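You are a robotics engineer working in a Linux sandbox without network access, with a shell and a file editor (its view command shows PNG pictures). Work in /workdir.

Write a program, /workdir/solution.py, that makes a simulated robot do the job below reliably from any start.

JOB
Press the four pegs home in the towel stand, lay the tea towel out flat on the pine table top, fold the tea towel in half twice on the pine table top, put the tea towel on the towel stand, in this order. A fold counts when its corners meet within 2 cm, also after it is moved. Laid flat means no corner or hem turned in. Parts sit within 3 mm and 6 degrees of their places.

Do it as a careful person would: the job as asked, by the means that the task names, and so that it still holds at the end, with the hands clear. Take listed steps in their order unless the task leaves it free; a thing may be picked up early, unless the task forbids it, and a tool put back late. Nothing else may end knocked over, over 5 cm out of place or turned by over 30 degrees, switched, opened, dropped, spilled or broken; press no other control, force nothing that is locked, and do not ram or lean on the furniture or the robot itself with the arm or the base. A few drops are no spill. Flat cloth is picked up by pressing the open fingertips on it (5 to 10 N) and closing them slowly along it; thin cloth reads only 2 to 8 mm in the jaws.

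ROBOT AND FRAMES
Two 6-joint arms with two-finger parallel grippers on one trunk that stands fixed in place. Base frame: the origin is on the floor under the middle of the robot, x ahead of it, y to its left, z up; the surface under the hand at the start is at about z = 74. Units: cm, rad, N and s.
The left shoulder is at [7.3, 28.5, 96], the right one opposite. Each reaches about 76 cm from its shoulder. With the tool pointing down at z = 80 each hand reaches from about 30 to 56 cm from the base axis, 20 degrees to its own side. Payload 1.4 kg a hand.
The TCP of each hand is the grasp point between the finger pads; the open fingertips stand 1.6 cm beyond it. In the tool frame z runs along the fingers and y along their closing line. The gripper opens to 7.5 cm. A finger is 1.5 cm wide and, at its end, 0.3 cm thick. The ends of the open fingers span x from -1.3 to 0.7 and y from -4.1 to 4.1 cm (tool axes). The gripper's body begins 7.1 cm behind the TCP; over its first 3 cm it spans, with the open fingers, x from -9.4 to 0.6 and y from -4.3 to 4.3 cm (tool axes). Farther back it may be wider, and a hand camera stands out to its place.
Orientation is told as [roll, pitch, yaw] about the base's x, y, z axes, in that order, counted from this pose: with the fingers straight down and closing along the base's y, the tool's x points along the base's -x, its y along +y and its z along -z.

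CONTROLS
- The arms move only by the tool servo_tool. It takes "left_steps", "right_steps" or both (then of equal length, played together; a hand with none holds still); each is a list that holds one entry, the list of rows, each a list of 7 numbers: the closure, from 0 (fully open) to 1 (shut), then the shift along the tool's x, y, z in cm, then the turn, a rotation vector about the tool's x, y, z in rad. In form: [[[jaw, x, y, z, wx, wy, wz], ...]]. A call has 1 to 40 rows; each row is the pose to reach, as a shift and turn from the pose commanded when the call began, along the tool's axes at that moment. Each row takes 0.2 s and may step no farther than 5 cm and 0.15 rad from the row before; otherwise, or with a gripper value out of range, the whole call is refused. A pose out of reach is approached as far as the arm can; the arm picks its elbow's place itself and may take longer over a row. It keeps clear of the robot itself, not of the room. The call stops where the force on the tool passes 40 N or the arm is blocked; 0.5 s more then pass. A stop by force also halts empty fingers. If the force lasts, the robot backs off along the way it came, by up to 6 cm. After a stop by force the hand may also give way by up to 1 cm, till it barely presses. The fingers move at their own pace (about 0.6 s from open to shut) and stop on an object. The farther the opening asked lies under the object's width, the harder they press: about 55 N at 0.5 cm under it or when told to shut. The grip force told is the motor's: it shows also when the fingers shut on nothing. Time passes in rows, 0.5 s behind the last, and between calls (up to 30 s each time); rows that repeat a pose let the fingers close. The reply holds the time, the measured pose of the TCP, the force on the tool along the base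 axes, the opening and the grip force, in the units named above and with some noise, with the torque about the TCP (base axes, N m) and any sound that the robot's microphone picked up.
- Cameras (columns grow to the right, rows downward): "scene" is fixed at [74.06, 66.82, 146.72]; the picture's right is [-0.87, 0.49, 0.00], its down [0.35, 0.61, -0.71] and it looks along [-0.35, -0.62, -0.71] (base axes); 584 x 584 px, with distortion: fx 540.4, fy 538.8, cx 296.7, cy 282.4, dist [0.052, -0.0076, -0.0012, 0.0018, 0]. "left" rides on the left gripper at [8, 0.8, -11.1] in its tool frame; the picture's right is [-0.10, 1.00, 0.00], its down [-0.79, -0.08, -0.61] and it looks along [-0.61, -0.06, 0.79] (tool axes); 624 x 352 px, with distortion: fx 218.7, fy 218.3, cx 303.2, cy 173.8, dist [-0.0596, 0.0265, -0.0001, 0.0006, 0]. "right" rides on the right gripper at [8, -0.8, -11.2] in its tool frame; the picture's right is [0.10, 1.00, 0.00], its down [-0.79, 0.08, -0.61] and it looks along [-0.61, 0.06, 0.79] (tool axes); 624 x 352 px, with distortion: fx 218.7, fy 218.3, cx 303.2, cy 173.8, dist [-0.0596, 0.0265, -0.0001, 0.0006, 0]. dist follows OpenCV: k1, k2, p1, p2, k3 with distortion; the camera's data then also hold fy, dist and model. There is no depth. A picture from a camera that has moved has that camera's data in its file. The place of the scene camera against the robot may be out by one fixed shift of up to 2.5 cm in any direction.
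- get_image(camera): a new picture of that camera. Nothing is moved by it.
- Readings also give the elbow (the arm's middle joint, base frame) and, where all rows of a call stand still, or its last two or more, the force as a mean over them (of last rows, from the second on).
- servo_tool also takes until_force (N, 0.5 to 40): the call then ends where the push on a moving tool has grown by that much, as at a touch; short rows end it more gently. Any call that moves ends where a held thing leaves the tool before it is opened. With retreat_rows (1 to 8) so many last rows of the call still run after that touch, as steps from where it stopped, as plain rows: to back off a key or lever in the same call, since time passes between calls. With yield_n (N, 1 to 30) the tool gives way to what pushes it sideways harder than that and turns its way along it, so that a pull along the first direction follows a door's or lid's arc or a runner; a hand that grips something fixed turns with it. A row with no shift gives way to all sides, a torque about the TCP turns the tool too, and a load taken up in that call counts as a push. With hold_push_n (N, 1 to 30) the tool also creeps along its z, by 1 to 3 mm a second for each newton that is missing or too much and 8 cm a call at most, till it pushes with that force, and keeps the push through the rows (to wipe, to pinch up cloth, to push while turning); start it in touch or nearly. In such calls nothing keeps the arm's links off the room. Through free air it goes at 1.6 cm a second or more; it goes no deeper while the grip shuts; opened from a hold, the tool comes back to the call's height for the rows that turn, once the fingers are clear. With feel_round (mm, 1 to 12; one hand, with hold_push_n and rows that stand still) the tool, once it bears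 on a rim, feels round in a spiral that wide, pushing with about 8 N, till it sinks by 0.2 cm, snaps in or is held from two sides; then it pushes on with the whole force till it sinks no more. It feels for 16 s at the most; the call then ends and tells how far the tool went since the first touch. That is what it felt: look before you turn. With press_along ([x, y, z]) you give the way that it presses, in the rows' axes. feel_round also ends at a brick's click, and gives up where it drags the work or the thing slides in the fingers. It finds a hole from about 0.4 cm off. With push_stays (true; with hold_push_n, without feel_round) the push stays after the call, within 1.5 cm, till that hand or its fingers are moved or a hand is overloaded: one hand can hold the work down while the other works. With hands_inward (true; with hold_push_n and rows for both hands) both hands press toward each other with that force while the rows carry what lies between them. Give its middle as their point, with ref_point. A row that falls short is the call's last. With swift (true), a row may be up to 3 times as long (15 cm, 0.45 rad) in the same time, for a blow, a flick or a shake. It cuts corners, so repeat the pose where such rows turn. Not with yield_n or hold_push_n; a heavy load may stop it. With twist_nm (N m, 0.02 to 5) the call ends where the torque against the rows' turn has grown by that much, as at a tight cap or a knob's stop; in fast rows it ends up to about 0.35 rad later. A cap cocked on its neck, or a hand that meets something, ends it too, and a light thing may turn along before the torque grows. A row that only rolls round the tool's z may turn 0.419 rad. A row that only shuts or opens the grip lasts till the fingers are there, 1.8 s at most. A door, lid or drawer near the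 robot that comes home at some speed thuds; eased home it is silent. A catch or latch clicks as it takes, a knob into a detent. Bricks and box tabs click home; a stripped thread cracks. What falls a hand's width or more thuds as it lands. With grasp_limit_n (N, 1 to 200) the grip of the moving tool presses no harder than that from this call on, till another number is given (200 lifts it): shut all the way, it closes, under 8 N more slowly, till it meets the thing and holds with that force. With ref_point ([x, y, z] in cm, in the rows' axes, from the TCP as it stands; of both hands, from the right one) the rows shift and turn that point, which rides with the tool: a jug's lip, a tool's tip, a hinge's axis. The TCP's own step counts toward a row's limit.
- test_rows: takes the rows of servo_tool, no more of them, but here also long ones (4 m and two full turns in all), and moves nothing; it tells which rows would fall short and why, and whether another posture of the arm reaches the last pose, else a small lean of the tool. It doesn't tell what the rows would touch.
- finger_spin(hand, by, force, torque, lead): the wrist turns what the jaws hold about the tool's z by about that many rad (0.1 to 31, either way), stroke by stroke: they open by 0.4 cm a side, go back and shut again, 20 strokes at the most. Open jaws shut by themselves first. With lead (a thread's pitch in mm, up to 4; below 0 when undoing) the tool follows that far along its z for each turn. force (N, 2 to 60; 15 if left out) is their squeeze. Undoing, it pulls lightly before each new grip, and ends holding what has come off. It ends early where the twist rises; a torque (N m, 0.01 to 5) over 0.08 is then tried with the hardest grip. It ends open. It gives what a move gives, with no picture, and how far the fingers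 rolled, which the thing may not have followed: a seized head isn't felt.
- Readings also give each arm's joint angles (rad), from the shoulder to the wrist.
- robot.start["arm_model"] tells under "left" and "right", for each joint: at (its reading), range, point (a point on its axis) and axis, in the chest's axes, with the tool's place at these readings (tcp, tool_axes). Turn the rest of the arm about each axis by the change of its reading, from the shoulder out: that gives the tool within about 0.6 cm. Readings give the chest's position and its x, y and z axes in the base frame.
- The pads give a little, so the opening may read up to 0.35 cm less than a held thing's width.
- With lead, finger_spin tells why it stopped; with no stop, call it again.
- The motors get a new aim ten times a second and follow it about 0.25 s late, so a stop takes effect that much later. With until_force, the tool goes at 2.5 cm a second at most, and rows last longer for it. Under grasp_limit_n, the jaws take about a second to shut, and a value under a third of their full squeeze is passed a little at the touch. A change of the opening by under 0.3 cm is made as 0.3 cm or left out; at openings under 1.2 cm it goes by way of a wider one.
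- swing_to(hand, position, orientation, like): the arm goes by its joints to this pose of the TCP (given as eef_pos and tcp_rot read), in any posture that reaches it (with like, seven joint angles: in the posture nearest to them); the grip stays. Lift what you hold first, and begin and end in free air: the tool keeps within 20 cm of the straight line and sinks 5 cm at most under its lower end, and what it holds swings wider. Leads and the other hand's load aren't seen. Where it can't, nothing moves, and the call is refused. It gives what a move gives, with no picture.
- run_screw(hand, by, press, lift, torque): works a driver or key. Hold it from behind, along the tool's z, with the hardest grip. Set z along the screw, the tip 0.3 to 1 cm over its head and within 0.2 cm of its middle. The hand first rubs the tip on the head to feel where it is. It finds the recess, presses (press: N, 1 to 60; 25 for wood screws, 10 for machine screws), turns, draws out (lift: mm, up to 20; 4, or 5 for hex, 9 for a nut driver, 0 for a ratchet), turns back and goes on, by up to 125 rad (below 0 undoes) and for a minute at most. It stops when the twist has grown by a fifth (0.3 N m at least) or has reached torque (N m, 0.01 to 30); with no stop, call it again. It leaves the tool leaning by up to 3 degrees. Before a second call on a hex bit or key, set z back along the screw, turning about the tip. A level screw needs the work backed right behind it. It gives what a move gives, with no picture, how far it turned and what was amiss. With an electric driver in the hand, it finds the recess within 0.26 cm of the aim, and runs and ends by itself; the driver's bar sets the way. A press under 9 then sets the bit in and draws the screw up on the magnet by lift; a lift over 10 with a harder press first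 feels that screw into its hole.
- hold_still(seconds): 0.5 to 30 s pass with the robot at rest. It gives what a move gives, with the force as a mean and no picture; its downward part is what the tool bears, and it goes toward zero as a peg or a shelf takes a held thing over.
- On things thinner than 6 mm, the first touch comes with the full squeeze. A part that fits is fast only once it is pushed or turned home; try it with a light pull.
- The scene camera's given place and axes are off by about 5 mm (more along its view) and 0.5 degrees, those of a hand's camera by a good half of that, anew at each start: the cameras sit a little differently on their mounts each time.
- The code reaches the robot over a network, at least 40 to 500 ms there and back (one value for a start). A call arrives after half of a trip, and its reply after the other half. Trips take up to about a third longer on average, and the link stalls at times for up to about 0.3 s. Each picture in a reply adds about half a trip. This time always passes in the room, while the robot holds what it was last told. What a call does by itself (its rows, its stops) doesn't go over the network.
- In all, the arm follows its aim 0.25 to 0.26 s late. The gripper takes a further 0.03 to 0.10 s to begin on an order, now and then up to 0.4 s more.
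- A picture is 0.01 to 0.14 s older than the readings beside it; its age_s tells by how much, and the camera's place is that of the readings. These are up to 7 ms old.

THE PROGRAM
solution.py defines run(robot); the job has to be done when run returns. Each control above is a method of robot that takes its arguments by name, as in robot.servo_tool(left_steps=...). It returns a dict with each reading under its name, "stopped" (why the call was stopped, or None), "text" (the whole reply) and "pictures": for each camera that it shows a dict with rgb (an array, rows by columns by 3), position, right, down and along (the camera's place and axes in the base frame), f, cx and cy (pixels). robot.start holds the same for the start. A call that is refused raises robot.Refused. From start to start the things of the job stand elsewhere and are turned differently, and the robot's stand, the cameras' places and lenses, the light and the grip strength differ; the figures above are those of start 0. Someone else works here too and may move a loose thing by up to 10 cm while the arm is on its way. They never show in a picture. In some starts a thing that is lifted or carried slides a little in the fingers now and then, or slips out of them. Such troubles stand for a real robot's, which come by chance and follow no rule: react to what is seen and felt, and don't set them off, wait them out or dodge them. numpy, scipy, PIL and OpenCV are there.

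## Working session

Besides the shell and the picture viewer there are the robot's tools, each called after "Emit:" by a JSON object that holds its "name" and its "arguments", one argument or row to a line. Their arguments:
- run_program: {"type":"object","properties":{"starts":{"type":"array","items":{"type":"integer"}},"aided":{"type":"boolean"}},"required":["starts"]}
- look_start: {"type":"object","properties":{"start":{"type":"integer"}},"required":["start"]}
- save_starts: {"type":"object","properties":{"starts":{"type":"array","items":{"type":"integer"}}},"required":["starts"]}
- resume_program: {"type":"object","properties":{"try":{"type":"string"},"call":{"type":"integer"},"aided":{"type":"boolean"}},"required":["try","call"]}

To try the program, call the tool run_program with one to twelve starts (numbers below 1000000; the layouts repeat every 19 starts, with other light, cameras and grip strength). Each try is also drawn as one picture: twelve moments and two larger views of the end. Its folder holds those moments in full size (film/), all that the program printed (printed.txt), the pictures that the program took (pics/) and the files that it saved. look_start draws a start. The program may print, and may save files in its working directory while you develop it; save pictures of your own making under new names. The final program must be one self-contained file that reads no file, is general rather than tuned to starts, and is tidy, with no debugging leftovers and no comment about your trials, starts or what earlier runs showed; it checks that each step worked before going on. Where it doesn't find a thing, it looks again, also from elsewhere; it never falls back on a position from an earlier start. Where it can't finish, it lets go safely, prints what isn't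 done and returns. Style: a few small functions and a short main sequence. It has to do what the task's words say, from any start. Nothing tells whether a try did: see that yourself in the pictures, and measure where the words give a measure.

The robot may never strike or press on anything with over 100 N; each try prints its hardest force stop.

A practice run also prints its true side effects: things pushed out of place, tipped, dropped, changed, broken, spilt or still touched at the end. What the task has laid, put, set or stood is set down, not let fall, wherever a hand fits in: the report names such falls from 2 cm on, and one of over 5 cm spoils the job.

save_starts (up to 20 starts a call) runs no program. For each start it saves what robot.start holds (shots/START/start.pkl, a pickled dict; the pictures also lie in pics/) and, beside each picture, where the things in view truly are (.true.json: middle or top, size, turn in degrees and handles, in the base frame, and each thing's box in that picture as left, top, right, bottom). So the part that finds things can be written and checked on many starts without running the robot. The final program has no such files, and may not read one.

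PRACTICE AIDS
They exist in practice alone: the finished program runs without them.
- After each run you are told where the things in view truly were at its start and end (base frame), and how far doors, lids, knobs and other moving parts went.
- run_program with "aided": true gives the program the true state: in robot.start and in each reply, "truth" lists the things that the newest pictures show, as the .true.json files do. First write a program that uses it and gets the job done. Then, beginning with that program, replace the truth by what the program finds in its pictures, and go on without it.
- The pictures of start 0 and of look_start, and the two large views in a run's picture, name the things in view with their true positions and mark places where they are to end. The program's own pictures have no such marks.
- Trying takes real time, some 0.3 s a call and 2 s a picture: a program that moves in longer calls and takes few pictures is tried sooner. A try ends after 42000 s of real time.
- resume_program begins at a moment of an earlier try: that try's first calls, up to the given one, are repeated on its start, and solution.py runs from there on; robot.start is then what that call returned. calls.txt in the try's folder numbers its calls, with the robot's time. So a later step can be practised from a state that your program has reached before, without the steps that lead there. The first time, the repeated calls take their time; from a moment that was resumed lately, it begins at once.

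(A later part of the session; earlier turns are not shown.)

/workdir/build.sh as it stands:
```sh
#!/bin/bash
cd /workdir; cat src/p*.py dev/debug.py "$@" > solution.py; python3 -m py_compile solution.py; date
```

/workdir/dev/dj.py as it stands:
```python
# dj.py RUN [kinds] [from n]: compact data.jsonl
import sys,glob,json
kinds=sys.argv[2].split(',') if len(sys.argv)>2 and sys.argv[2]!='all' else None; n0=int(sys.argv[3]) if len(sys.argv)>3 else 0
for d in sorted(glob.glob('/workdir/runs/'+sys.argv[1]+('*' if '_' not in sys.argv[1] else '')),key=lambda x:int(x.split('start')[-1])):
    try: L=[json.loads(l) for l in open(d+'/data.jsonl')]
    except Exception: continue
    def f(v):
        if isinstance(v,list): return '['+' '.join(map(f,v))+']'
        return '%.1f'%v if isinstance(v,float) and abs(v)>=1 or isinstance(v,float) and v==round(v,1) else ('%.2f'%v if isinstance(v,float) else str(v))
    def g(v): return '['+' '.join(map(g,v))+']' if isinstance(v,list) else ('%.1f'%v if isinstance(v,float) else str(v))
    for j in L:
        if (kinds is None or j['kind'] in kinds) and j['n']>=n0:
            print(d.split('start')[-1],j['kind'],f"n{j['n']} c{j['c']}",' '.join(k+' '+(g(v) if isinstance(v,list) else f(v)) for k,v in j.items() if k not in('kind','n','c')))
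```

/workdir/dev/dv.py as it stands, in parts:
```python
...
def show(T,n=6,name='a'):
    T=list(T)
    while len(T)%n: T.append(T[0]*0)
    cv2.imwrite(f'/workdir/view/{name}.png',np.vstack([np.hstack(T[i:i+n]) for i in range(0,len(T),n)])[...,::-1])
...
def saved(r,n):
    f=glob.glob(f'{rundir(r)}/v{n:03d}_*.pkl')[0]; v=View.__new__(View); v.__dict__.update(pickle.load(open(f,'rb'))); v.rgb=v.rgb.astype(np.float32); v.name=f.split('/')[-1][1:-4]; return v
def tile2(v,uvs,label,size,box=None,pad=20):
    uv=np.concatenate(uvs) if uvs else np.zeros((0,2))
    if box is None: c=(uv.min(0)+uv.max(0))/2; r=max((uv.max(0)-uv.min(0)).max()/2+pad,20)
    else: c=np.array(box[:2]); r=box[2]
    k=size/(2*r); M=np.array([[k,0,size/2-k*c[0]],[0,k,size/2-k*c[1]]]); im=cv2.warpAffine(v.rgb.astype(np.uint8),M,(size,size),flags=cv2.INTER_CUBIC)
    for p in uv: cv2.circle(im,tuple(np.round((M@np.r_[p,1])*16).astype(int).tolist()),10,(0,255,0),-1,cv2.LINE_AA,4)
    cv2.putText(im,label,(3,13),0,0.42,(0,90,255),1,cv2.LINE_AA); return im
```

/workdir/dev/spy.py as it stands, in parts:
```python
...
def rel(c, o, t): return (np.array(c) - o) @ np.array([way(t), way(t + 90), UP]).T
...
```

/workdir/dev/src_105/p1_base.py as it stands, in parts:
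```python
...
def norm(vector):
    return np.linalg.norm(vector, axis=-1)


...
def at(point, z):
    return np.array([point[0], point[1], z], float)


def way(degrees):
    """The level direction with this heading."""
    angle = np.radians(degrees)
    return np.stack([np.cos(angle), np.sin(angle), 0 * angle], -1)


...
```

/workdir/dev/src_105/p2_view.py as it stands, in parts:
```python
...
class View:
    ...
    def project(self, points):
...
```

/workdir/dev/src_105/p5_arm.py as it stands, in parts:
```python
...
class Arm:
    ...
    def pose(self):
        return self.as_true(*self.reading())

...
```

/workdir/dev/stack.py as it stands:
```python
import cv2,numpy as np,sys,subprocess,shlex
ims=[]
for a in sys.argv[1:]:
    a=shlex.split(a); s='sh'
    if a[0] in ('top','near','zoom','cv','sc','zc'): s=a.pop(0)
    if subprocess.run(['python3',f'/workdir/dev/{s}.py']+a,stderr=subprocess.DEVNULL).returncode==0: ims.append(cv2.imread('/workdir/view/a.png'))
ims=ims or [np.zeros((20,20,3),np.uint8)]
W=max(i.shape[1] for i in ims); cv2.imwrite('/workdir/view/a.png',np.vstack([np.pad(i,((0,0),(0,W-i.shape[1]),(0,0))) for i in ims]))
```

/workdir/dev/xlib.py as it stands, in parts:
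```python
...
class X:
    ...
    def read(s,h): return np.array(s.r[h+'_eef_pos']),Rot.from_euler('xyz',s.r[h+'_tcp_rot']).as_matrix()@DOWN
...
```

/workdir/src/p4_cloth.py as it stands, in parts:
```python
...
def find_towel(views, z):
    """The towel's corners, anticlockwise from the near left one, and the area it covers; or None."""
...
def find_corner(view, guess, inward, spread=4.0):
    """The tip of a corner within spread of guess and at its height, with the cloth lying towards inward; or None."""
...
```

```bash
cd /workdir; cat > dev/bc.py <<'E'
import sys,json,glob,numpy as np
np.set_printoptions(precision=2,suppress=True,linewidth=200)
R=[]
for run in sys.argv[1:]:
  for f in sorted(glob.glob(f'/workdir/runs/{run}_start*/data.jsonl')):
    D=[json.loads(l) for l in open(f)]
    g=lambda k:[d for d in D if d['kind']==k]
    if not g('fold2'): continue
    i1=g('iron1')[0]; f2=np.array(g('fold2')[0]['miss']); rel=[d for d in g('release') if d['side']=='right'][0]
    fb=[d for d in g('face') if d['side']=='right' and len(d['at'])==1][-1]
    e=g('end'); e=e[0]['worst'] if e else -1
    R.append(np.r_[i1['BC'],(f2[1]-f2[2])[:2],rel['jaws'][0],i1['AD'],(f2[0]-f2[3])[:2],(f2[0]+f2[3])[:2]/2,e])
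    print(f.split('/')[-2][:3]+f.split('start')[1][:3], 'BC',np.array(i1['BC']).round(1),'->',(f2[1]-f2[2])[:2].round(1),'jaws',np.array(rel['jaws'][0]).round(1),'AD',np.array(i1['AD']).round(1),'->',(f2[0]-f2[3])[:2].round(1),'pair',((f2[0]+f2[3])[:2]/2).round(1),round(e,1))
R=np.array(R); ok=np.abs(R[:,:5]).max(1)<3
X=np.c_[R[ok,:3],np.ones(ok.sum())]
for j in (3,4):
    c=np.linalg.lstsq(X,R[ok,j],rcond=None)[0]; print(c,(X@c-R[ok,j]).std())
print(np.median(R,0)); print(R[ok].std(0))
E
python3 dev/bc.py 106 107 108
```

```text
106100 BC [1.8 0.3 0.2] -> [ 1.1 -0.1] jaws [ 0.2  0.2 -1.6] AD [ 0.  -0.1  0.7] -> [-0.2 -0.3] pair [-0.2  0.4] 1.1
106101 BC [0.2 0.2 0.3] -> [ 0.4 -0.3] jaws [ 0.3  0.3 -1.5] AD [-0.2 -0.4  0.4] -> [ 0.2 -1.5] pair [-0.   0.2] 1.7
106103 BC [2.5 0.1 0.2] -> [0.2 0.6] jaws [ 0.4  0.3 -1.4] AD [ 0.1 -0.3  0.8] -> [ 0.6 -0.2] pair [-0.  -0.2] 1.1
106104 BC [1.6 0.2 0.8] -> [ 1.2 -0.8] jaws [ 0.   0.1 -0.9] AD [-0.2 -0.2  0.6] -> [-0.6 -0.7] pair [-1.2  1.2] 2.6
106106 BC [1.1 0.3 0.3] -> [ 0.9 -0.4] jaws [ 0.2  0.1 -1.6] AD [-0.   0.1  0.2] -> [-0.4 -0.4] pair [-0.4  0.6] 1.2
10695/ BC [2.1 0.1 1. ] -> [0.6 0.1] jaws [ 0.1 -0.  -1.1] AD [ 0.2 -0.3  0.5] -> [0.4 0. ] pair [-0.3  0.1] 0.9
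10696/ BC [ 2.8 -0.   0.8] -> [0.2 1.9] jaws [-0.1  0.3 -0.8] AD [ 0.2 -0.4  0.7] -> [ 0.4 -0. ] pair [-0.  -0.8] 25.5
10697/ BC [0.  0.  0.4] -> [ 0.4 -0.5] jaws [ 0.4  0.3 -1.9] AD [-0.5 -0.2  0.3] -> [ 0.5 -1.6] pair [-0.4  0.3] 2.3
10698/ BC [ 0.6 -0.2  0.4] -> [  0.2 -26.1] jaws [-0.1  0.2 -0.9] AD [-2.  -1.5  0.4] -> [-14.5 -13.3] pair [ 6.8 -6.2] 17.9
10699/ BC [-0.2  0.2  0.2] -> [-0.2 -0.8] jaws [ 0.1 -0.1 -1.8] AD [ 0.4 -0.3  0.4] -> [ 0.2 -1.3] pair [-0.7  0.5] 1.6
107107 BC [ 0.6 -0.2  1.3] -> [-0.2 -0.2] jaws [-0.4  0.4 -2. ] AD [-1.2 -0.5  0.2] -> [ 0.6 -1.8] pair [ 0.2 -0.2] 1.7
107108 BC [0.5 0.1 0.4] -> [ 0.2 -0.4] jaws [ 0.2  0.1 -2. ] AD [-0.2 -0.3  0.6] -> [ 0.1 -1. ] pair [0.5 0.3] 2.5
107109 BC [ 0.4 -0.6  0.6] -> [-0.5  0.3] jaws [-0.   0.3 -1.5] AD [-1.3 -1.   0.1] -> [ 1.  -1.5] pair [-0.9  0.9] 2.8
107111 BC [-0.2  0.2  0.3] -> [ 0.2 -0.3] jaws [ 0.2  0.2 -1.7] AD [-0.8 -0.4  0.7] -> [ 0.3 -1.5] pair [0.2 0.4] 1.8
107112 BC [1.5 0.8 0.8] -> [0.6 1.8] jaws [ 0.   0.  -0.5] AD [ 0.4 -0.1  0.2] -> [0.  0.2] pair [ 0.1 -0.4] 1.8
107113 BC [ 0.5 -0.   0.7] -> [-0.1 -0. ] jaws [ 0.6 -0.1 -2.1] AD [-0.6 -0.5  0.3] -> [ 0.6 -1.5] pair [0.4 0.8] 1.5
107115 BC [-0.1 -0.1  0.2] -> [  4.6 -20.9] jaws [-0.5  0.4 -2.2] AD [-1.2 -0.2  0.7] -> [-14.2 -28.7] pair [12.1  3.2] -1
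107116 BC [0.3 0.1 0.5] -> [ 0.2 -0.4] jaws [ 0.2  0.3 -2. ] AD [-0.4 -0.3  0.2] -> [ 0.4 -1. ] pair [0.3 0. ] 2.0
107117 BC [ 0.8 -0.3  1.1] -> [-0.1 -0. ] jaws [ 0.6  0.4 -1.9] AD [-0.6 -0.6  0.4] -> [ 0.4 -1.6] pair [-0.   0.4] 1.9
107129 BC [1.1 0.1 0.7] -> [ 0.8 -1.2] jaws [-0.   0.4 -1.6] AD [-0.7 -0.7  0.4] -> [ 0.5 -1.7] pair [ 0.3 -0.1] 4.5
108119 BC [0.2 0.7 0.9] -> [ 0.8 -0.9] jaws [ 0.7  0.2 -2. ] AD [0.7 0.2 0.2] -> [-0.2 -0. ] pair [ 0.9 -0.2] 1.5
108121 BC [0.5 0.8 0.7] -> [0.5 0.2] jaws [ 0.3  0.6 -1.6] AD [0.2 0.2 0.8] -> [-0.1 -0.8] pair [ 0.1 -0.6] 1.4
108122 BC [0.3 0.4 0.4] -> [ 0.1 -0.1] jaws [ 0.5  0.3 -2.1] AD [ 0.5 -0.   0.8] -> [ 0.4 -1.3] pair [0.5 0.5] 1.6
108123 BC [0.7 0.1 0.6] -> [-0.  -0.2] jaws [ 0.1  0.2 -2.1] AD [ 1.4 -0.4  0.5] -> [0.4 0.2] pair [0.5 0.7] 1.1
108124 BC [ 1.4 -1.1  0.7] -> [-1.3  2.5] jaws [ 0.5  0.4 -1.2] AD [-2.  -2.2  1. ] -> [ 2.8 -2.8] pair [ 2.4 -2.4] 21.7
108125 BC [1.2 0.1 1.8] -> [0.5 1.4] jaws [-0.   0.2 -2.2] AD [ 0.1 -0.4  0.5] -> [-0.2  0.6] pair [ 0.6 -1. ] 25.0
108126 BC [0.8 0.2 0.6] -> [ 0.3 -0.1] jaws [ 0.7  0.3 -1.4] AD [ 0.2 -0.   0.3] -> [ 0.1 -0.8] pair [-0.2  0.6] 1.5
108127 BC [0.8 0.8 0.6] -> [1.2 0. ] jaws [-0.6  0.1 -1.2] AD [0.2 0.2 0.4] -> [-0.6  0.1] pair [-0.   0.2] 1.4
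108130 BC [ 1.7 -0.3  0.6] -> [0.2 1.2] jaws [ 0.7  0.2 -1.4] AD [ 0.2 -0.6  0.2] -> [ 0.6 -0.4] pair [0.3 0.4] 1.2
[0.18 1.03 0.01 0.  ] 0.3172058291741621
[ 0.56 -0.58  0.45 -0.62] 0.6777134479436558
[ 0.73  0.12  0.6   0.24 -0.14  0.18  0.25 -1.56 -0.03 -0.29  0.4   0.28 -1.02  0.14  0.34  1.7 ]
[0.77 0.4  0.36 0.53 0.88 0.3  0.15 0.43 0.67 0.46 0.23 0.62 0.8  0.63 0.7  7.06]
```

```bash
cd /workdir; cat dev/f4.py | head -20; python3 dev/f4.py 107 108 | cut -c1-220; for s in 119 121 122 123 126 127 130; do python3 dev/dj.py 108_start$s face | tail -1 | cut -c1-200; done
```

```text
# f4.py RUNS: stack grip
exec(open('/workdir/dev/dv.py').read())
def g(v): return '['+' '.join(map(g,v))+']' if np.ndim(v) else '%.1f'%v
for d in sorted(sum([glob.glob('/workdir/runs/'+r+'*') for r in sys.argv[1].split(',')],[]),key=lambda x:int(x.split('start')[-1])):
    L=[json.loads(l) for l in open(d+'/data.jsonl')]; K=[i for i,j in enumerate(L) if j['kind']=='face' and len(j['at'])==4]
    if not K: continue
    j=L[K[0]]; a=np.array(j['at']); q=np.array(j['jaws']); r=L[K[0]+1]['r']; E=[x for x in L if x['kind']=='end']; I=[x for x in L if x['kind']=='iron2']
    if len(q)<4: continue
    print(d.split('start')[-1],'n%d'%j['n'],'lean',j['lean'],'out',g(-a[:,0]),'z',g(a[:,2]),'side',g(a[:,1]),'reach',g(r),'depth',g(-q[:,2]),'loss',g(q[:,2]-a[:,0]),'%.1f>%.1f'%(I[0]['w1'],E[0]['worst']) if E else '')
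107 n144 lean 37 out [2.6 2.2 2.1 1.9] z [-0.4 -1.2 -0.6 -0.3] side [-0.4 0.7 0.8 1.4] reach [-0.3 0.2] depth [3.7 1.3 2.6 2.8] loss [-1.1 0.9 -0.6 -0.8] 1.9>1.7
108 n147 lean 31 out [2.7 2.4 2.8 2.0] z [0.3 -1.5 -0.6 -0.1] side [-0.5 -0.4 0.1 0.3] reach [-0.3 0.1] depth [3.6 0.7 2.9 2.8] loss [-0.9 1.7 -0.1 -0.7] 1.0>2.5
109 n145 lean 34 out [2.3 2.2 2.0 2.2] z [0.4 -0.3 0.2 -0.2] side [-0.4 -0.6 -1.1 1.3] reach [-0.3 -0.1] depth [3.1 1.9 2.2 2.8] loss [-0.8 0.3 -0.2 -0.6] 2.4>2.8
111 n146 lean 37 out [2.7 2.6 2.7 2.1] z [0.6 -0.8 -0.5 0.2] side [-0.9 -0.8 -0.4 0.5] reach [-0.3 0.1] depth [3.5 1.6 3.0 2.6] loss [-0.8 1.0 -0.3 -0.5] 1.6>1.8
112 n147 lean 31 out [1.9 0.9 2.5 2.1] z [0.6 -0.3 -0.2 0.4] side [-0.0 0.7 -0.2 -0.1] reach [-0.1 -0.1] depth [2.8 0.7 2.2 2.8] loss [-0.9 0.2 0.4 -0.7] 1.9>1.8
113 n148 lean 37 out [1.6 2.1 2.0 1.1] z [0.6 -0.5 -0.1 0.5] side [-0.5 -0.2 -0.2 1.1] reach [-0.4 0.1] depth [2.1 1.8 2.2 1.5] loss [-0.5 0.3 -0.2 -0.4] 1.7>1.5
116 n146 lean 37 out [2.4 2.1 2.4 2.1] z [0.1 -1.4 -0.7 0.0] side [-0.1 0.3 0.8 0.9] reach [-0.2 -0.1] depth [3.2 0.6 2.6 2.7] loss [-0.8 1.5 -0.2 -0.5] 1.1>2.0
117 n149 lean 37 out [2.1 2.0 1.9 1.7] z [0.7 -0.4 0.0 0.2] side [-0.4 0.1 -0.1 1.1] reach [-0.4 0.0] depth [2.5 1.7 1.9 1.9] loss [-0.4 0.3 -0.0 -0.2] 1.6>1.9
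129 n143 lean 37 out [2.5 1.6 1.5 1.0] z [-0.6 -0.3 0.1 0.5] side [-0.3 1.5 2.9 2.7] reach [-0.3 -0.2] depth [2.8 1.5 1.3 1.2] loss [-0.3 0.1 0.2 -0.1] 3.5>4.5
119 face n150 c611 side left w 0.4 jaws [[-0.3 -0.0 -1.9] [-0.2 -0.3 -1.5] [1.0 -0.2 -2.0] [-0.5 -0.1 -1.5]] at [[-1.1 -0.3 0.7] [-1.6 -0.2 -0.2] [-1.7 0.9 0.1] [-0.9 -0.4 0.5]] lean 34
121 face n203 c815 side left w 0.4 jaws [[-0.2 0.3 -3.2] [0.6 -0.0 -1.7] [0.8 0.0 -2.4] [0.4 0.1 -2.5]] at [[-2.5 -0.4 0.5] [-1.8 0.5 -0.4] [-2.4 0.6 -0.2] [-2.1 0.2 0.4]] lean 37
122 face n149 c605 side left w 0.46 jaws [[-0.5 -0.0 -3.5] [-0.2 -0.4 0.0] [0.5 -0.3 -1.1] [0.9 -0.2 -2.8]] at [[-2.2 -0.6 0.7] [-2.2 -0.1 -1.3] [-2.5 -0.0 -0.8] [-1.7 0.7 0.1]] lean 28
123 face n190 c811 side left w 0.46 jaws [[-0.2 0.1 -2.0] [-0.4 -0.1 -1.7] [-0.5 -0.0 -2.1] [-0.2 0.1 -1.9]] at [[-0.9 -0.1 1.1] [-1.6 -0.5 -0.8] [-1.7 -0.4 0.2] [-1.2 -0.1 0.5]] lean 34
126 face n147 c589 side left w 0.41 jaws [[0.3 0.1 -2.9] [-0.3 -0.2 -1.7] [-0.1 -0.1 -2.1] [1.0 -0.0 -2.3]] at [[-2.2 0.4 0.7] [-1.9 -0.3 -0.3] [-2.0 -0.1 0.2] [-1.8 1.0 0.4]] lean 37
127 face n149 c585 side left w 0.37 jaws [[0.4 -0.0 -2.3] [-0.4 -0.3 -0.5] [0.1 -0.2 -2.1] [-0.2 -0.2 -1.5]] at [[-1.5 0.2 0.6] [-0.8 -0.5 0.1] [-1.9 0.1 0.1] [-0.9 -0.3 0.4]] lean 34
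130 face n146 c589 side left w 0.39 jaws [[0.2 0.5 -2.4] [0.6 0.2 -1.3] [-0.2 0.1 -2.5] [0.8 0.4 -2.3]] at [[-1.3 -0.2 0.7] [-1.5 0.5 -0.2] [-2.3 -0.5 -0.1] [-1.5 0.5 0.3]] lean 37
```

```bash
cd /workdir; python3 dev/dj.py 107_start114 slide,corner | cut -c1-200 | head -12; grep calib runs/107_start114/log.txt | cut -c1-200; python3 dev/dj.py 107_start118 slide,corner | cut -c1-200 | head -4; grep calib runs/107_start118/log.txt | cut -c1-200;  for r in runs/107_start*; do python3 dev/dj.py ${r#runs/} slide | head -1 | cut -c1-120; done
```

```text
114 corner n66 c250 which A inward -52 found [44.3 -16.0] true [[0.0 -0.3 0.1]]
114 corner n67 c253 which B inward 38 found [46.4 -40.5] true [[-0.3 0.2 0.1]]
114 slide n69 c264 asked [[0.7 -0.1] [1.6 -4.1]] went [[0.5 0.0 0.3] [1.6 -4.1 0.0] [0.0 0.0 0.0] [0.0 0.0 0.0]] tray [36.3 -27.6]
114 corner n70 c268 which B inward 38 found [48.2 -45.1] true [[-0.2 0.3 0.1]]
114 slide n72 c273 asked [[-0.0 -2.0]] went [[0.0 0.0 0.0] [0.3 -2.0 0.0] [0.2 0.0 0.0] [0.0 0.0 0.0]] tray [36.3 -27.6]
114 corner n73 c277 which B inward 50 found [48.5 -47.3] true [[-0.1 0.3 -0.2]]
114 slide n77 c297 asked [[-3.6 12.7]] went [[0.0 0.8 -0.4] [0.6 12.6 1.6] [0.0 0.0 0.0] [0.0 0.0 0.0]] tray [36.3 -27.6]
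114 slide n79 c302 asked [[-11.0 0.0]] went [[-0.4 1.8 0.0] [-1.8 8.9 1.1] [0.6 -0.3 0.0] [0.0 0.0 0.0]] tray [36.3 -27.6]
114 corner n80 c306 which K inward -35 found None true [[17.2 -1.1 0.1]]
114 corner n81 c309 which K inward -35 found None true [[17.2 -1.1 0.1]]
114 corner n82 c312 which K inward -35 found None true [[17.2 -1.1 0.1]]
114 corner n83 c315 which K inward -35 found None true [[17.2 -1.1 0.1]]
  28.2 c18 p6 calibration [47.85, 27.5, -3.11] [[0.06, -0.02, 0.09], [-0.42, -2.66, 2.77], [0.12, 0.21, -3.22]] [1.28, 0.15, -1.45] 8.63 [4, 4, 4, 4, 3] [47.8, 27.0, 74.8]
118 corner n67 c256 which A inward -52 found [44.1 -16.0] true [[0.1 -0.1 0.1]]
118 corner n68 c259 which B inward 38 found [46.3 -40.4] true [[-0.3 0.1 0.1]]
  28.5 c18 p6 calibration [52.43, 24.58, -26.24] [[0.12, -0.0, -0.01], [1.43, -1.26, -2.88], [-0.56, -1.54, -1.97]] [0.17, 0.81, -0.36] 8.15 [4, 4, 4, 3, 4] [52.1, 24.2, 74.8]
107 slide n69 c274 asked [[1.4 0.9] [2.1 -4.1]] went [[1.9 1.2 0.0] [2.2 -3.9 0.0] [0.0 0.0 0.0] [0.0 0.0 0.0]] tray [36
108 slide n69 c273 asked [[0.9 0.2] [1.9 -4.2]] went [[1.5 0.2 0.0] [2.3 -4.2 0.0] [0.0 0.0 0.0] [0.0 0.0 0.0]] tray [36
109 slide n69 c264 asked [[1.1 0.8] [2.3 -4.1]] went [[1.4 0.7 0.0] [2.3 -3.8 0.1] [0.0 0.0 0.0] [0.0 0.0 0.0]] tray [36
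111 slide n69 c265 asked [[0.7 0.2] [2.0 -4.2]] went [[1.2 0.4 0.0] [2.1 -4.0 0.1] [0.0 0.0 0.0] [0.0 0.0 0.0]] tray [36
112 slide n68 c262 asked [[1.2 0.4] [1.9 -4.1]] went [[1.6 0.4 0.0] [2.0 -4.1 0.0] [0.0 0.0 0.0] [0.0 0.0 0.0]] tray [37
113 slide n71 c279 asked [[1.1 0.4] [1.8 -4.2]] went [[1.4 0.3 0.0] [1.8 -3.9 0.1] [0.0 0.0 0.0] [0.0 0.0 0.0]] tray [37
114 slide n69 c264 asked [[0.7 -0.1] [1.6 -4.1]] went [[0.5 0.0 0.3] [1.6 -4.1 0.0] [0.0 0.0 0.0] [0.0 0.0 0.0]] tray [3
115 slide n69 c261 asked [[1.1 0.7] [2.6 -4.2]] went [[1.6 0.6 0.0] [2.9 -4.0 0.3] [0.0 0.0 0.0] [0.0 0.0 0.0]] tray [37
116 slide n69 c274 asked [[0.8 0.2] [1.9 -4.1]] went [[1.4 0.0 0.0] [2.2 -3.9 0.1] [0.0 0.0 0.0] [0.0 0.0 0.0]] tray [36
117 slide n69 c268 asked [[0.5 0.1] [1.8 -4.0]] went [[0.9 -0.3 0.0] [2.1 -4.0 0.0] [0.0 0.0 0.0] [0.0 0.0 0.0]] tray [3
129 slide n68 c262 asked [[0.9 0.8] [2.4 -4.0]] went [[1.2 0.9 0.0] [2.9 -3.9 0.0] [0.0 0.0 0.0] [0.0 0.0 0.0]] tray [36
```

```bash
cd /workdir; python3 dev/stack.py "zc 107_start114:69,107_start114:76,107_start114:77,107_start113:71,107_start111:69,108_start128:69,108_start128:76,108_start128:77 300 9 0"
```

```text
(no output)
```

View /workdir/view/a.png

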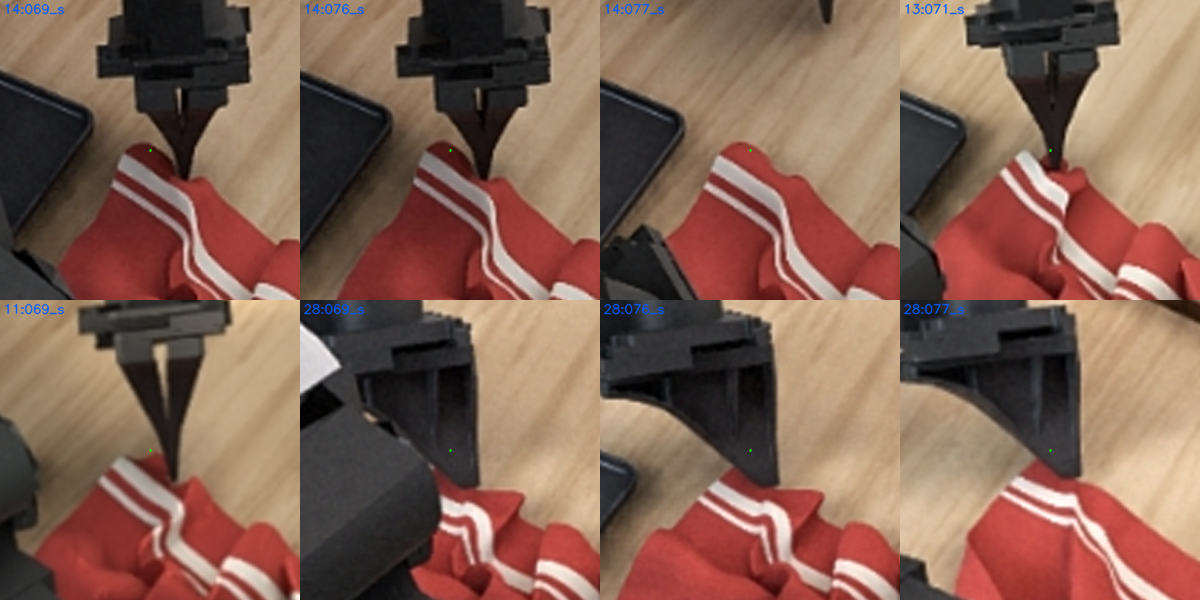

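```bash
cd /workdir; python3 dev/dj.py 106_start98 corner,face,reach,release,flop,fold1,iron1 100 | cut -c1-200 | head -24; grep -E "close look|!!|width" runs/106_start98/log.txt | tail -5 | cut -c1-150; cat dev/mk.py; cat dev/off.py | head -50; cat dev/dv.py | head -60
```

```text
98 corner n101 c398 which A inward -35 found [29.4 -1.6] true [[0.4 -0.1 0.2]]
98 corner n104 c409 which A inward -30 found [27.5 -1.7] true [[0.6 -0.2 0.2]]
98 face n106 c424 side left w 0.18 jaws [[-0.3 0.0 -1.5]] at [[-1.6 -0.0 0.2]] lean 37
98 reach n106 c424 r [-0.2 -0.1]
98 corner n107 c430 which D inward 25 found [30.3 -8.1] true [[0.3 -0.1 0.1]]
98 corner n108 c432 which C inward 115 found [63.0 -18.7] true [[-0.1 0.5 0.1]]
98 corner n109 c435 which BC inward 117 found [62.8 -19.5] true [[3.0 -1.3 3.5] [-0.1 0.5 0.1]]
98 release n110 c442 side right which BC jaws [[-0.1 0.2 -0.9] [2.8 -2.3 -0.9]] at [[-0.5 0.2 2.5] [-3.2 -0.7 0.1]] h 1.7 miss [-0.1 0.1 -0.1] t 63 lean 41
98 release n111 c444 side left which AD jaws [[-0.5 0.1 -1.4] [-0.9 -3.6 -0.2]] at [[-0.6 -0.5 3.1] [-3.2 -0.9 0.1]] h 1.8 miss [0.0 -0.1 0.0] t 26 lean 31
98 flop n113 c453 opened [[0.4 -3.9 0.1] [-0.1 -0.1 -0.3] [0.0 0.0 0.0] [0.1 0.0 0.0]] backed [[-1.5 0.3 -2.7] [0.1 -2.3 -1.7] [0.0 0.0 0.0] [0.0 0.0 0.0]]
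98 fold1 n114 c454 AD [-1.7 -1.5 0.4] BC [0.6 -0.3 0.4] D [30.4 -8.0 0.1] course 72.0
98 iron1 n115 c477 AD [-2.0 -1.5 0.4] BC [0.6 -0.2 0.4] top 1.9
98 corner n116 c480 which AD inward 27 found [31.1 -10.4] true [[-0.2 -0.0 0.5] [0.2 2.5 0.1]]
98 corner n119 c491 which AD inward 27 found [27.2 -11.1] true [[-0.1 -0.1 -0.2] [0.9 3.1 -0.6]]
98 face n121 c507 side right w 0.18 jaws [[0.4 0.1 -2.7] [-2.1 5.5 1.7]] at [[-2.3 -1.2 -0.2] [-2.9 2.1 -0.6]] lean 31
98 reach n121 c507 r [-0.4 -0.0]
98 corner n122 c511 which K inward -53 found [33.6 7.8] true [[-0.2 1.2 0.5]]
98 corner n126 c525 which B inward 31 found [32.2 -4.3] true [[-0.5 -0.5 0.7]]
98 corner n127 c527 which K inward -59 found [34.5 20.3] true [[-0.5 0.1 0.1]]
98 corner n128 c530 which AB inward 40 found [32.4 -4.7] true [[1.7 -0.8 6.3] [-0.6 -0.1 0.7]]
98 release n129 c535 side right which AB jaws [[0.5 0.2 -2.5] [1.2 3.0 -0.6]] at [[-1.5 -0.5 3.9] [-2.9 -1.0 0.8]] h 1.8 miss [0.0 0.1 0.0] t 3 lean 31
98 release n130 c537 side left which  jaws [] at [] h 1.7 miss [0.1 -0.0 -0.1] t -42 lean 25
98 flop n132 c546 opened [[-0.9 -0.4 -0.5] [0.0 -0.1 -0.1] [0.0 0.0 0.0] [0.1 -0.1 0.0]] backed [[-1.1 -0.2 -2.6] [0.0 -0.1 0.0] [0.0 0.0 0.0] [0.0 0.0 0.0]]
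98 corner n135 c551 which AB inward 40 found [30.9 -5.3] true [[0.4 -0.3 0.8] [0.8 -0.8 0.7]]
 222.8 c171 p44   !! servo_tool snap None
 295.4 c229 p58   !! servo_tool snap None
 560.9 c435 p109 close look True -0.82 -0.1
 679.5 c521 p125   width [0.22, 0.18] [0.18, 0.18] 53.7 54.3
 695.9 c530 p128 close look True 0.18 -0.33
# mk.py RUN_start "experiment file": build a resume experiment with that try's calibration
import sys,re,subprocess
log=open(f'/workdir/runs/{sys.argv[1]}/log.txt').read(); m=re.findall(r'calibration (\[.*?\]) (\[\[.*?\]\]) (\[.*?\])',log)[-1]
lib=open('/workdir/dev/clib.py').read(); lib=lib[lib.index('def resumed'):lib.index('    return cell')+16]
body=open(sys.argv[2]).read() if sys.argv[2].endswith('.py') else 'def experiment(robot):\n    cell = resumed(robot)\n    '+sys.argv[2]+'\n'
open('/workdir/dev/var.py','w').write(f'\n\nCAL = {{0: ({", ".join(m)})}}\n'+lib.replace('start=None','start=0')+'\n'+'\n'.join(sys.argv[3:])+'\n'+body)
subprocess.run(['/workdir/build.sh','dev/spy.py','dev/var.py'])
# offline harness: exec the src with a fake robot
import pickle,glob,numpy as np
src=''.join(open(f).read() for f in sorted(glob.glob('/workdir/src/p*.py')))
exec(src)
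np.set_printoptions(precision=2, suppress=True, linewidth=200)
class Fake:
    def __init__(s,n=0): s.start=pickle.load(open(f'/workdir/shots/{n}/start.pkl','rb'))
cell=Cell(Fake()); left,right=cell.left,cell.right
def margin(arm,point,turn):
    for m in np.arange(12,-0.1,-0.25):
        if arm.reaches(point,turn,m): return m
    return -1
import sys,glob,pickle,time
for f in sorted(glob.glob('/workdir/src/p*.py')): exec(compile(open(f).read(),f,'exec'))
np.set_printoptions(precision=2,suppress=True,linewidth=200)
def tile(view,outs,label='',size=200,pad=25):
    uv=np.concatenate([view.project(o) for o in outs]); c=(uv.min(0)+uv.max(0))/2; r=max((uv.max(0)-uv.min(0)).max()/2+pad,20); k=size/(2*r)
    M=np.array([[k,0,size/2-k*c[0]],[0,k,size/2-k*c[1]]]); im=cv2.warpAffine(view.rgb.astype(np.uint8),M,(size,size),flags=cv2.INTER_CUBIC)
    for p in uv: cv2.circle(im,tuple(np.round((M@np.r_[p,1])*16).astype(int).tolist()),12,(0,255,0),-1,cv2.LINE_AA,4)
    cv2.putText(im,label,(3,13),0,0.42,(0,90,255),1,cv2.LINE_AA); return im
def show(T,n=6,name='a'):
    T=list(T)
    while len(T)%n: T.append(T[0]*0)
    cv2.imwrite(f'/workdir/view/{name}.png',np.vstack([np.hstack(T[i:i+n]) for i in range(0,len(T),n)])[...,::-1])
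import json
def shot(s):
    d=pickle.load(open(f'/workdir/shots/{s}/start.pkl','rb')); t=json.load(open(f'/workdir/shots/{s}/pics/000_scene.true.json'))['things']; return d,t
LAST={}
def note(v,o,m,x): LAST.update(v=v,o=o,m=m,x=x)
def rundir(r): return sorted(glob.glob('/workdir/runs/'+r+'*'))[-1] if '_' not in r else '/workdir/runs/'+r
def saved(r,n):
    f=glob.glob(f'{rundir(r)}/v{n:03d}_*.pkl')[0]; v=View.__new__(View); v.__dict__.update(pickle.load(open(f,'rb'))); v.rgb=v.rgb.astype(np.float32); v.name=f.split('/')[-1][1:-4]; return v
def tile2(v,uvs,label,size,box=None,pad=20):
    uv=np.concatenate(uvs) if uvs else np.zeros((0,2))
    if box is None: c=(uv.min(0)+uv.max(0))/2; r=max((uv.max(0)-uv.min(0)).max()/2+pad,20)
    else: c=np.array(box[:2]); r=box[2]
    k=size/(2*r); M=np.array([[k,0,size/2-k*c[0]],[0,k,size/2-k*c[1]]]); im=cv2.warpAffine(v.rgb.astype(np.uint8),M,(size,size),flags=cv2.INTER_CUBIC)
    for p in uv: cv2.circle(im,tuple(np.round((M@np.r_[p,1])*16).astype(int).tolist()),10,(0,255,0),-1,cv2.LINE_AA,4)
    cv2.putText(im,label,(3,13),0,0.42,(0,90,255),1,cv2.LINE_AA); return im
```

```bash
cd /workdir; cat > dev/jump.py <<'E'
exec(open('/workdir/dev/dv.py').read())
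for run in sys.argv[1:]:
  for f in sorted(glob.glob(f'/workdir/runs/{run}_start*/data.jsonl')):
    D=[json.loads(l) for l in open(f)]; r=f.split('/')[-2]
    rel=[d for d in D if d['kind']=='release' and d['side']=='right']; fl=[d for d in D if d['kind']=='flop']
    s=r[:3]+'_'+r[9:]
    for k,(a,b) in enumerate(zip(rel,fl)):
        v0,v1=saved(r,a['n']),saved(r,a['n']+2)
        s+=' | R%s A%s B%s'%((v1.pose[0]-v0.pose[0]).round(1),np.array(b['opened'][0]).round(1),np.array(b['opened'][1 if k==0 else 3]).round(1))
    if rel: print(s.replace('[ ','[').replace('  ',' '))
E
python3 dev/jump.py 106 107 108
```

```text
106_100 | R[0.1 -0.  0. ] A[-0.6 -0.9 -0.3] B[0.5 -0.3 -1.3] | R[-0.2 -0.3 -0.2] A[-0.9 0. -0.8] B[-0.9 0. -0.8]
106_101 | R[0.1 -0.  0.1] A[-0.4 -1. -0.5] B[0.4 -0.3 -1.3] | R[-0.1 -0.2 -0.1] A[-0.9 -0.5 -1. ] B[-0.9 -0.2 -0.7]
106_103 | R[-0.3 0.2 0.1] A[-0.5 -1.5 -0.3] B[0.1 -0.4 -0.9] | R[-0.1 -0.3 -0. ] A[-0.6 -0.3 -0.9] B[-0.7 0. -0.7]
106_104 | R[-0. -0. -0.1] A[-0.5 -1.2 -0.2] B[0.4 -0.1 -1.5] | R[-0.2 -0.5 -0.1] A[-0.7 -0.7 -1. ] B[-0.9 -0.1 -0.7]
106_106 | R[-0.4 -0.1 -0.7] A[-0.6 -0.5 -0.6] B[0.2 -0.4 -1.6] | R[-0.2 -0.4 -0.1] A[-1.  0.1 -0.7] B[-1.  0.2 -0.8]
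106_95 | R[0.2 -0.  0.3] A[-0.6 -0.7 -0.7] B[0.6 -0.1 -1.3] | R[-0.2 -0.3 -0. ] A[-0.5 0.1 -1.1] B[-0.7 -0.1 -0.8]
106_96 | R[0.1 -0.  0.3] A[-0.7 -1. -0.2] B[0.7 -0.1 -1.4] | R[-0. -0.1 -0. ] A[-0.5 -0.1 -0.8] B[-0.7 0.2 -0.6]
106_97 | R[-0.1 -0.1 -0.4] A[-0.6 -1.1 -0.1] B[0.4 -0.2 -1.4] | R[0. 0. 0.] A[-0.8 0.1 -0.8] B[-0.8 0.1 -0.5]
106_98 | R[0.2 -0.  0. ] A[0.4 -3.9 0.1] B[-0.1 -0.1 -0.3] | R[-0.2 -0.3 -0. ] A[-0.9 -0.4 -0.5] B[0.1 -0.1 0. ]
106_99 | R[0. -0.1 -0. ] A[-0.5 -1.2 -0.6] B[0.8 -0.2 -1.2] | R[-0.1 -0. -0. ] A[-0.8 0. -0.6] B[-0.7 0.1 -0.6]
107_107 | R[0.5 0. 0.2] A[-0.3 -1.5 -0.5] B[0.4 -1. -0.6] | R[0. -0.1 -0. ] A[-0.7 -0.7 -0.7] B[-0.9 -0.2 -0.3]
107_108 | R[0.3 0. 0. ] A[-0.4 -0.7 -0.6] B[0.6 -0.1 -1.5] | R[-0.1 -0. -0. ] A[-0.7 0.1 -0.9] B[-0.7 0.4 -0.7]
107_109 | R[0.4 -0.1 0.1] A[-0.1 -1.9 -0.5] B[0.6 0.7 0. ] | R[-0.3 -0.4 -0.1] A[-1. -0.3 -0.9] B[-1.1 -0.3 -0.6]
107_111 | R[2.3 -1.  0.6] A[-0.1 -2.4 -0.6] B[0.6 -0.9 -2.5] | R[-0.1 -0.1 -0. ] A[-0.7 -0.4 -0.9] B[-0.7 -0.1 -0.6]
107_112 | R[0. -0. 0.] A[-0.3 -1.1 -0.7] B[0.7 -0.2 -1.1] | R[-0.2 -0.4 -0.2] A[-0.9 -0.1 -0.9] B[-0.9 0.1 -0.8]
107_113 | R[0.2 -0.2 0. ] A[-0.3 -1.5 -0.6] B[0.9 -0.3 -1.2] | R[-0.3 -0.5 -0.1] A[-0.7 0.1 -1. ] B[-0.7 0.7 -1. ]
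107_115 | R[0.2 -0. -0. ] A[-0.1 -2.2 0.3] B[0.8 0. -1.5] | R[-0. -0.1 -0. ] A[-0.4 -0.1 -1.2] B[1. -0.2 -0.4]
107_116 | R[0.5 -0.2 0.3] A[-0.4 -1. -0.6] B[0.9 -0.8 -2.7] | R[-0.1 -0. -0. ] A[-0.6 -0.4 -1. ] B[-0.7 -0.1 -0.7]
107_117 | R[0.2 -0.1 0.1] A[-0.2 -1.7 -0.3] B[1.1 -0.2 -1.1] | R[-0.1 -0.2 -0. ] A[-0.6 -0.2 -1.1] B[-0.7 -0.3 -0.7]
107_129 | R[0.4 -0.3 0.1] A[-0.4 -1.2 -0.3] B[0.6 -1.2 -0.4] | R[-0.1 -0.3 -0.1] A[-0.8 0. -0.9] B[-0.7 0.3 -0.8]
108_119 | R[0.6 -0.  0.1] A[-0.2 -2. -0.2] B[0.6 -0.5 -2.2] | R[-0.3 -0.4 -0.2] A[-0.9 -0.3 -0.9] B[-0.9 -0.1 -0.8]
108_121 | R[1.2 -1. -0.1] A[-1.4 -2.1 -3.2] B[-0.9 -2.4 -2.4] | R[-0.1 -0. -0. ] A[-0.8 -0.4 -0.9] B[-0.8 -0.2 -0.5]
108_122 | R[2.5 -1.8 -1.1] A[-0.8 -1.7 -0.8] B[0.6 -1. -2.7] | R[-0.2 -0.2 -0.1] A[-0.8 0. -1. ] B[-0.8 0.7 -0.7]
108_123 | R[0.3 0. -0.1] A[0. -2.2 -0.9] B[0.7 -0.3 -1.3] | R[-0.4 -0.7 -0.2] A[-0.8 -0.3 -1. ] B[-1.  0.1 -0.9]
108_124 | R[2.9 -1.7 0.6] A[0.3 -5.4 -2.2] B[1.4 -2.6 -1.7] | R[-0.4 -0.8 -0.3] A[-0.7 -0.1 -2.1] B[-0.9 0. -1.1]
108_125 | R[0.7 -0.1 -0. ] A[-0.2 -2. -0.7] B[0.2 -1.1 -1. ] | R[-0.8 -1.6 -0.4] A[-1.4 0.6 -1.7] B[-1.5 -0.4 -1.4]
108_126 | R[0.7 -0.1 0.2] A[-0.3 -2.1 -0.3] B[0.5 -0.8 -2. ] | R[-0.1 -0.2 -0. ] A[-0.8 -0.1 -0.8] B[-0.7 0. -0.7]
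108_127 | R[-0.3 0.3 0.1] A[-0.6 -0.9 -0.7] B[-0.6 -1. -0.5] | R[-0.4 -0.5 -0.2] A[-0.9 0.4 -0.9] B[-0.7 0. -1.1]
108_130 | R[0.1 -0.1 0. ] A[0. -1.5 -0.8] B[0.8 -0.3 -1. ] | R[-0.1 -0. -0. ] A[-0.6 0.3 -0.7] B[-0.6 0.6 -0.6]
```

```bash
cd /workdir; cat > dev/lb.py <<'E'
exec(open('/workdir/dev/dv.py').read())
T=[]
for run in sys.argv[1:]:
  for f in sorted(glob.glob(f'/workdir/runs/{run}_start*/data.jsonl')):
    D=[json.loads(l) for l in open(f)]; r=f.split('/')[-2]; s=r[:3]+'_'+r[9:]
    for i,d in enumerate(D):
        if d['kind']=='corner' and d['found']: last=d
        if d['kind']=='face' and len(d['at'])>1:
            v=saved(r,d['n']); c=at(last['found'],74); dg=last['inward']
            b=find_corner(v,c+way(dg),dg,2.5); b4=find_corner(v,c+way(dg),dg,7)
            q=np.array(d['jaws']); miss=(len(q)<len(d['at'])) or (abs(q[:,1])>1).any()
            f_=lambda b: None if b is None else ((b-c)@np.array([way(dg),way(dg+90)]).T).round(1).tolist()
            s+=' | %d w%.2f %s %s %s'%(len(d['at']),d['w'],'MISS' if miss else '',f_(b),f_(b4))
            if miss or b is not None: T.append(tile2(v,[v.project(np.array([c]+([] if b is None else [b])))],s[:7],240,(*v.project(c+2*way(dg)),130)))
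    if '|' in s: print(s)
show(T[:20],5)
E
python3 dev/lb.py 104 105 106 107 108
```

```text
105_83 | 2 w0.23  None [4.3, -2.9] | 4 w0.43  None None
105_84 | 2 w0.25  None [5.0, -4.2] | 4 w0.47  None None
105_85 | 2 w0.23  None [3.9, -3.0] | 4 w0.38  None None
105_86 | 2 w0.28  None [4.4, -3.3] | 4 w0.40  None [4.5, 1.8]
105_87 | 2 w0.24  None [4.6, -3.6] | 4 w0.40  None None
105_88 | 2 w0.25  None [5.1, -3.1] | 4 w0.43  None None
105_89 | 2 w0.36  None [3.7, -2.9]
105_90 | 2 w0.25  None [3.9, -3.2] | 4 w0.40  None [5.1, 1.5]
105_92 | 2 w0.28  None [4.4, -3.1] | 4 w0.44  None None
105_93 | 2 w0.26  None [4.4, -3.1] | 4 w0.36  None None
105_94 | 2 w0.27  None [4.8, -2.8] | 4 w0.35  None [5.5, 2.4]
106_100 | 2 w0.27  None [4.4, -3.1] | 4 w0.41  None None
106_101 | 2 w0.26  None [4.9, -3.0] | 4 w0.40  None None
106_103 | 2 w0.26  None [4.2, -3.8] | 4 w0.44  None None
106_104 | 2 w0.26  None [5.0, -3.2] | 4 w0.37  None None
106_106 | 2 w0.25  None [4.1, -3.1] | 4 w0.39  None None
106_95 | 2 w0.25  None [5.0, -3.5] | 4 w0.40  None None
106_96 | 2 w0.26  None [4.6, -3.1] | 4 w0.33 MISS [1.9, 1.1] [1.8, 1.2]
106_97 | 2 w0.25  None [5.1, -2.1] | 4 w0.40  None None
106_98 | 2 w0.18 MISS [1.0, 2.3] [1.0, 2.3]
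106_99 | 2 w0.24  None None | 4 w0.41  None [6.0, 1.7]
107_107 | 2 w0.24  None [4.1, -3.1] | 4 w0.42  None [5.8, 2.0]
107_108 | 2 w0.27  None [4.7, -2.7] | 4 w0.42  None None
107_109 | 2 w0.23  None None | 4 w0.41  None None
107_111 | 2 w0.25  None [5.5, -3.0] | 4 w0.41  None None
107_112 | 2 w0.23  None [4.1, -3.1] | 4 w0.38  None [5.3, 1.6]
107_113 | 2 w0.27  None [4.7, -3.4] | 4 w0.42  None None
107_115 | 2 w0.19  None [5.1, -3.0] | 2 w0.23 MISS [0.3, 0.7] [0.3, 0.7] | 2 w0.32  None [4.1, 0.8]
107_116 | 2 w0.25  None [4.7, -2.8] | 4 w0.41  None None
107_117 | 2 w0.25  None None | 4 w0.40  None None
107_129 | 2 w0.24  None [4.2, -2.9] | 4 w0.27  None None | 4 w0.41  None [6.1, 4.5]
108_119 | 2 w0.25  None [4.1, -3.4] | 4 w0.40  None None
108_121 | 2 w0.25  None [4.9, -3.4] | 4 w0.40  None None
108_122 | 2 w0.26  None [4.5, -3.2] | 4 w0.46  None None
108_123 | 2 w0.26  None [4.3, -2.9] | 4 w0.46  None [4.6, 1.8]
108_124 | 2 w0.24  None [3.9, -4.9] | 4 w0.24 MISS [1.3, 2.2] [1.3, 2.2]
108_125 | 2 w0.24  None [3.7, -3.7] | 4 w0.31 MISS [1.5, 0.4] [1.6, 0.4]
108_126 | 2 w0.27  None [4.8, -2.9] | 4 w0.41  None None
108_127 | 2 w0.26  None [4.3, -4.2] | 4 w0.37  None None
108_130 | 2 w0.26  None [4.5, -3.6] | 4 w0.39  None [5.8, 0.0]
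```

View /workdir/view/a.png

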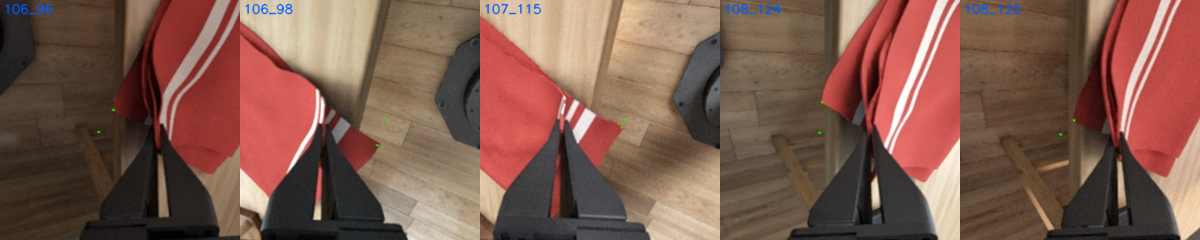

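```bash
cd /workdir; cat > dev/ck.py <<'E'
exec(open('/workdir/dev/dv.py').read())
for run in sys.argv[1:]:
  for f in sorted(glob.glob(f'/workdir/runs/{run}_start*/data.jsonl')):
    D=[json.loads(l) for l in open(f)]; r=f.split('/')[-2]; s=r[:3]+'_'+r[9:]; seen=set()
    for d in D:
        if d['kind'] in ('iron1','fold2','end') and d['kind'] not in seen:
            seen.add(d['kind']); v=saved(r,d['n']); z={'iron1':74.3,'fold2':74.6,'end':76.3}[d['kind']]
            if 'scene' not in v.name: continue
            F=find_towel([v],z)
            if F is None: s+=' | None'; continue
            c,a=F; sd=np.sort(norm(c-np.roll(c,-1,0)))
            s+=' | %.2f %s'%(a/1360,sd.round(0).astype(int))
            if d['kind']=='end':
                S=[t for t in v.truth if t['name']=='towel stand' and 'centre' in t][0]; q=(c-S['centre'])@np.array([way(S['yaw']),way(S['yaw']+90)]).T
                s+=' ext %.1f mid %.1f w %.1f'%(abs(q).max(),norm(q.mean(0)),d['worst'])
    if '|' in s: print(s)
E
python3 dev/ck.py 106 107 108
```

```text
106_100 | 0.49 [20 20 31 34] | 0.24 [16 16 20 21] | 0.27 [15 16 19 22] ext 14.2 mid 2.6 w 1.1
106_101 | 0.48 [18 20 33 34] | 0.24 [15 16 20 20] | 0.23 [14 16 16 21] ext 11.7 mid 2.0 w 1.7
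106_103 | 0.51 [20 21 31 34] | 0.25 [16 16 20 21] | 0.28 [16 17 20 22] ext 15.8 mid 2.2 w 1.1
106_104 | 0.49 [20 20 32 34] | 0.25 [14 17 20 21] | 0.25 [15 16 17 21] ext 13.6 mid 2.1 w 2.6
106_106 | 0.49 [20 20 32 34] | 0.24 [15 16 20 21] | 0.27 [15 17 20 22] ext 13.9 mid 1.0 w 1.2
106_95 | 0.47 [19 19 31 33] | 0.24 [16 16 19 21] | 0.26 [17 17 20 20] ext 14.6 mid 2.1 w 0.9
106_96 | 0.48 [19 20 32 33] | 0.24 [15 16 20 21] | 0.28 [13 17 19 26] ext 18.7 mid 3.0 w 25.5
106_97 | 0.46 [19 20 31 33] | 0.24 [16 16 20 20] | 0.25 [17 17 17 19] ext 13.7 mid 1.6 w 2.3
106_98 | 0.46 [19 20 33 33] | 0.26 [10 19 25 25] | 0.30 [14 14 24 26] ext 16.5 mid 3.7 w 17.9
106_99 | 0.47 [18 20 32 33] | 0.24 [16 16 20 20] | 0.24 [14 17 19 20] ext 13.3 mid 1.8 w 1.6
107_107 | 0.47 [19 19 33 33] | 0.24 [15 15 19 20] | 0.25 [14 16 19 20] ext 13.2 mid 1.4 w 1.7
107_108 | 0.50 [19 20 34 34] | 0.25 [15 15 20 20] | 0.25 [ 6 17 18 23] ext 11.1 mid 5.1 w 2.5
107_109 | 0.49 [19 20 33 33] | 0.25 [15 15 20 21] | 0.23 [14 16 18 21] ext 12.0 mid 1.4 w 2.8
107_111 | 0.49 [19 19 34 34] | 0.25 [15 16 19 21] | 0.23 [13 17 18 21] ext 11.8 mid 2.3 w 1.8
107_112 | 0.49 [19 19 33 33] | 0.25 [16 16 19 21] | 0.25 [16 16 18 21] ext 13.8 mid 1.2 w 1.8
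107_113 | 0.50 [19 20 34 34] | 0.25 [15 16 20 22] | 0.27 [16 17 18 22] ext 15.0 mid 1.6 w 1.5
107_115 | 0.47 [19 20 33 33] | 0.34 [15 20 26 28]
107_116 | 0.49 [19 19 33 34] | 0.25 [15 16 19 21] | 0.22 [11 16 17 21] ext 12.3 mid 1.2 w 2.0
107_117 | 0.47 [19 19 33 33] | 0.24 [16 16 19 20] | 0.21 [12 16 17 19] ext 13.0 mid 1.7 w 1.9
107_129 | 0.44 [18 18 33 34] | 0.24 [15 16 20 20] | 0.24 [15 16 19 19] ext 12.6 mid 0.8 w 4.5
108_119 | 0.50 [20 20 34 34] | 0.25 [16 16 19 20] | 0.26 [15 16 17 21] ext 14.3 mid 2.5 w 1.5
108_121 | 0.47 [19 19 33 34] | 0.24 [15 16 20 20] | 0.22 [14 16 18 19] ext 12.5 mid 1.6 w 1.4
108_122 | 0.47 [18 19 34 34] | 0.24 [16 16 19 19] | 0.24 [16 17 18 20] ext 14.0 mid 1.9 w 1.6
108_123 | 0.48 [18 19 33 34] | 0.24 [16 16 19 19] | 0.24 [16 17 17 20] ext 13.0 mid 1.0 w 1.1
108_124 | 0.47 [19 20 32 33] | 0.25 [15 16 20 21] | 0.23 [13 16 22 23] ext 21.0 mid 7.5 w 21.7
108_125 | 0.48 [19 20 33 33] | 0.25 [15 15 20 23] | 0.29 [15 17 20 25] ext 15.7 mid 5.9 w 25.0
108_126 | 0.50 [19 20 34 34] | 0.25 [15 15 20 22] | 0.25 [14 15 20 22] ext 15.1 mid 3.6 w 1.5
108_127 | 0.50 [19 20 34 34] | 0.24 [15 16 18 20] | 0.25 [16 16 19 20] ext 14.8 mid 2.3 w 1.4
108_130 | 0.48 [19 19 33 34] | 0.23 [16 16 18 20] | 0.25 [15 16 19 21] ext 13.9 mid 2.2 w 1.2
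```

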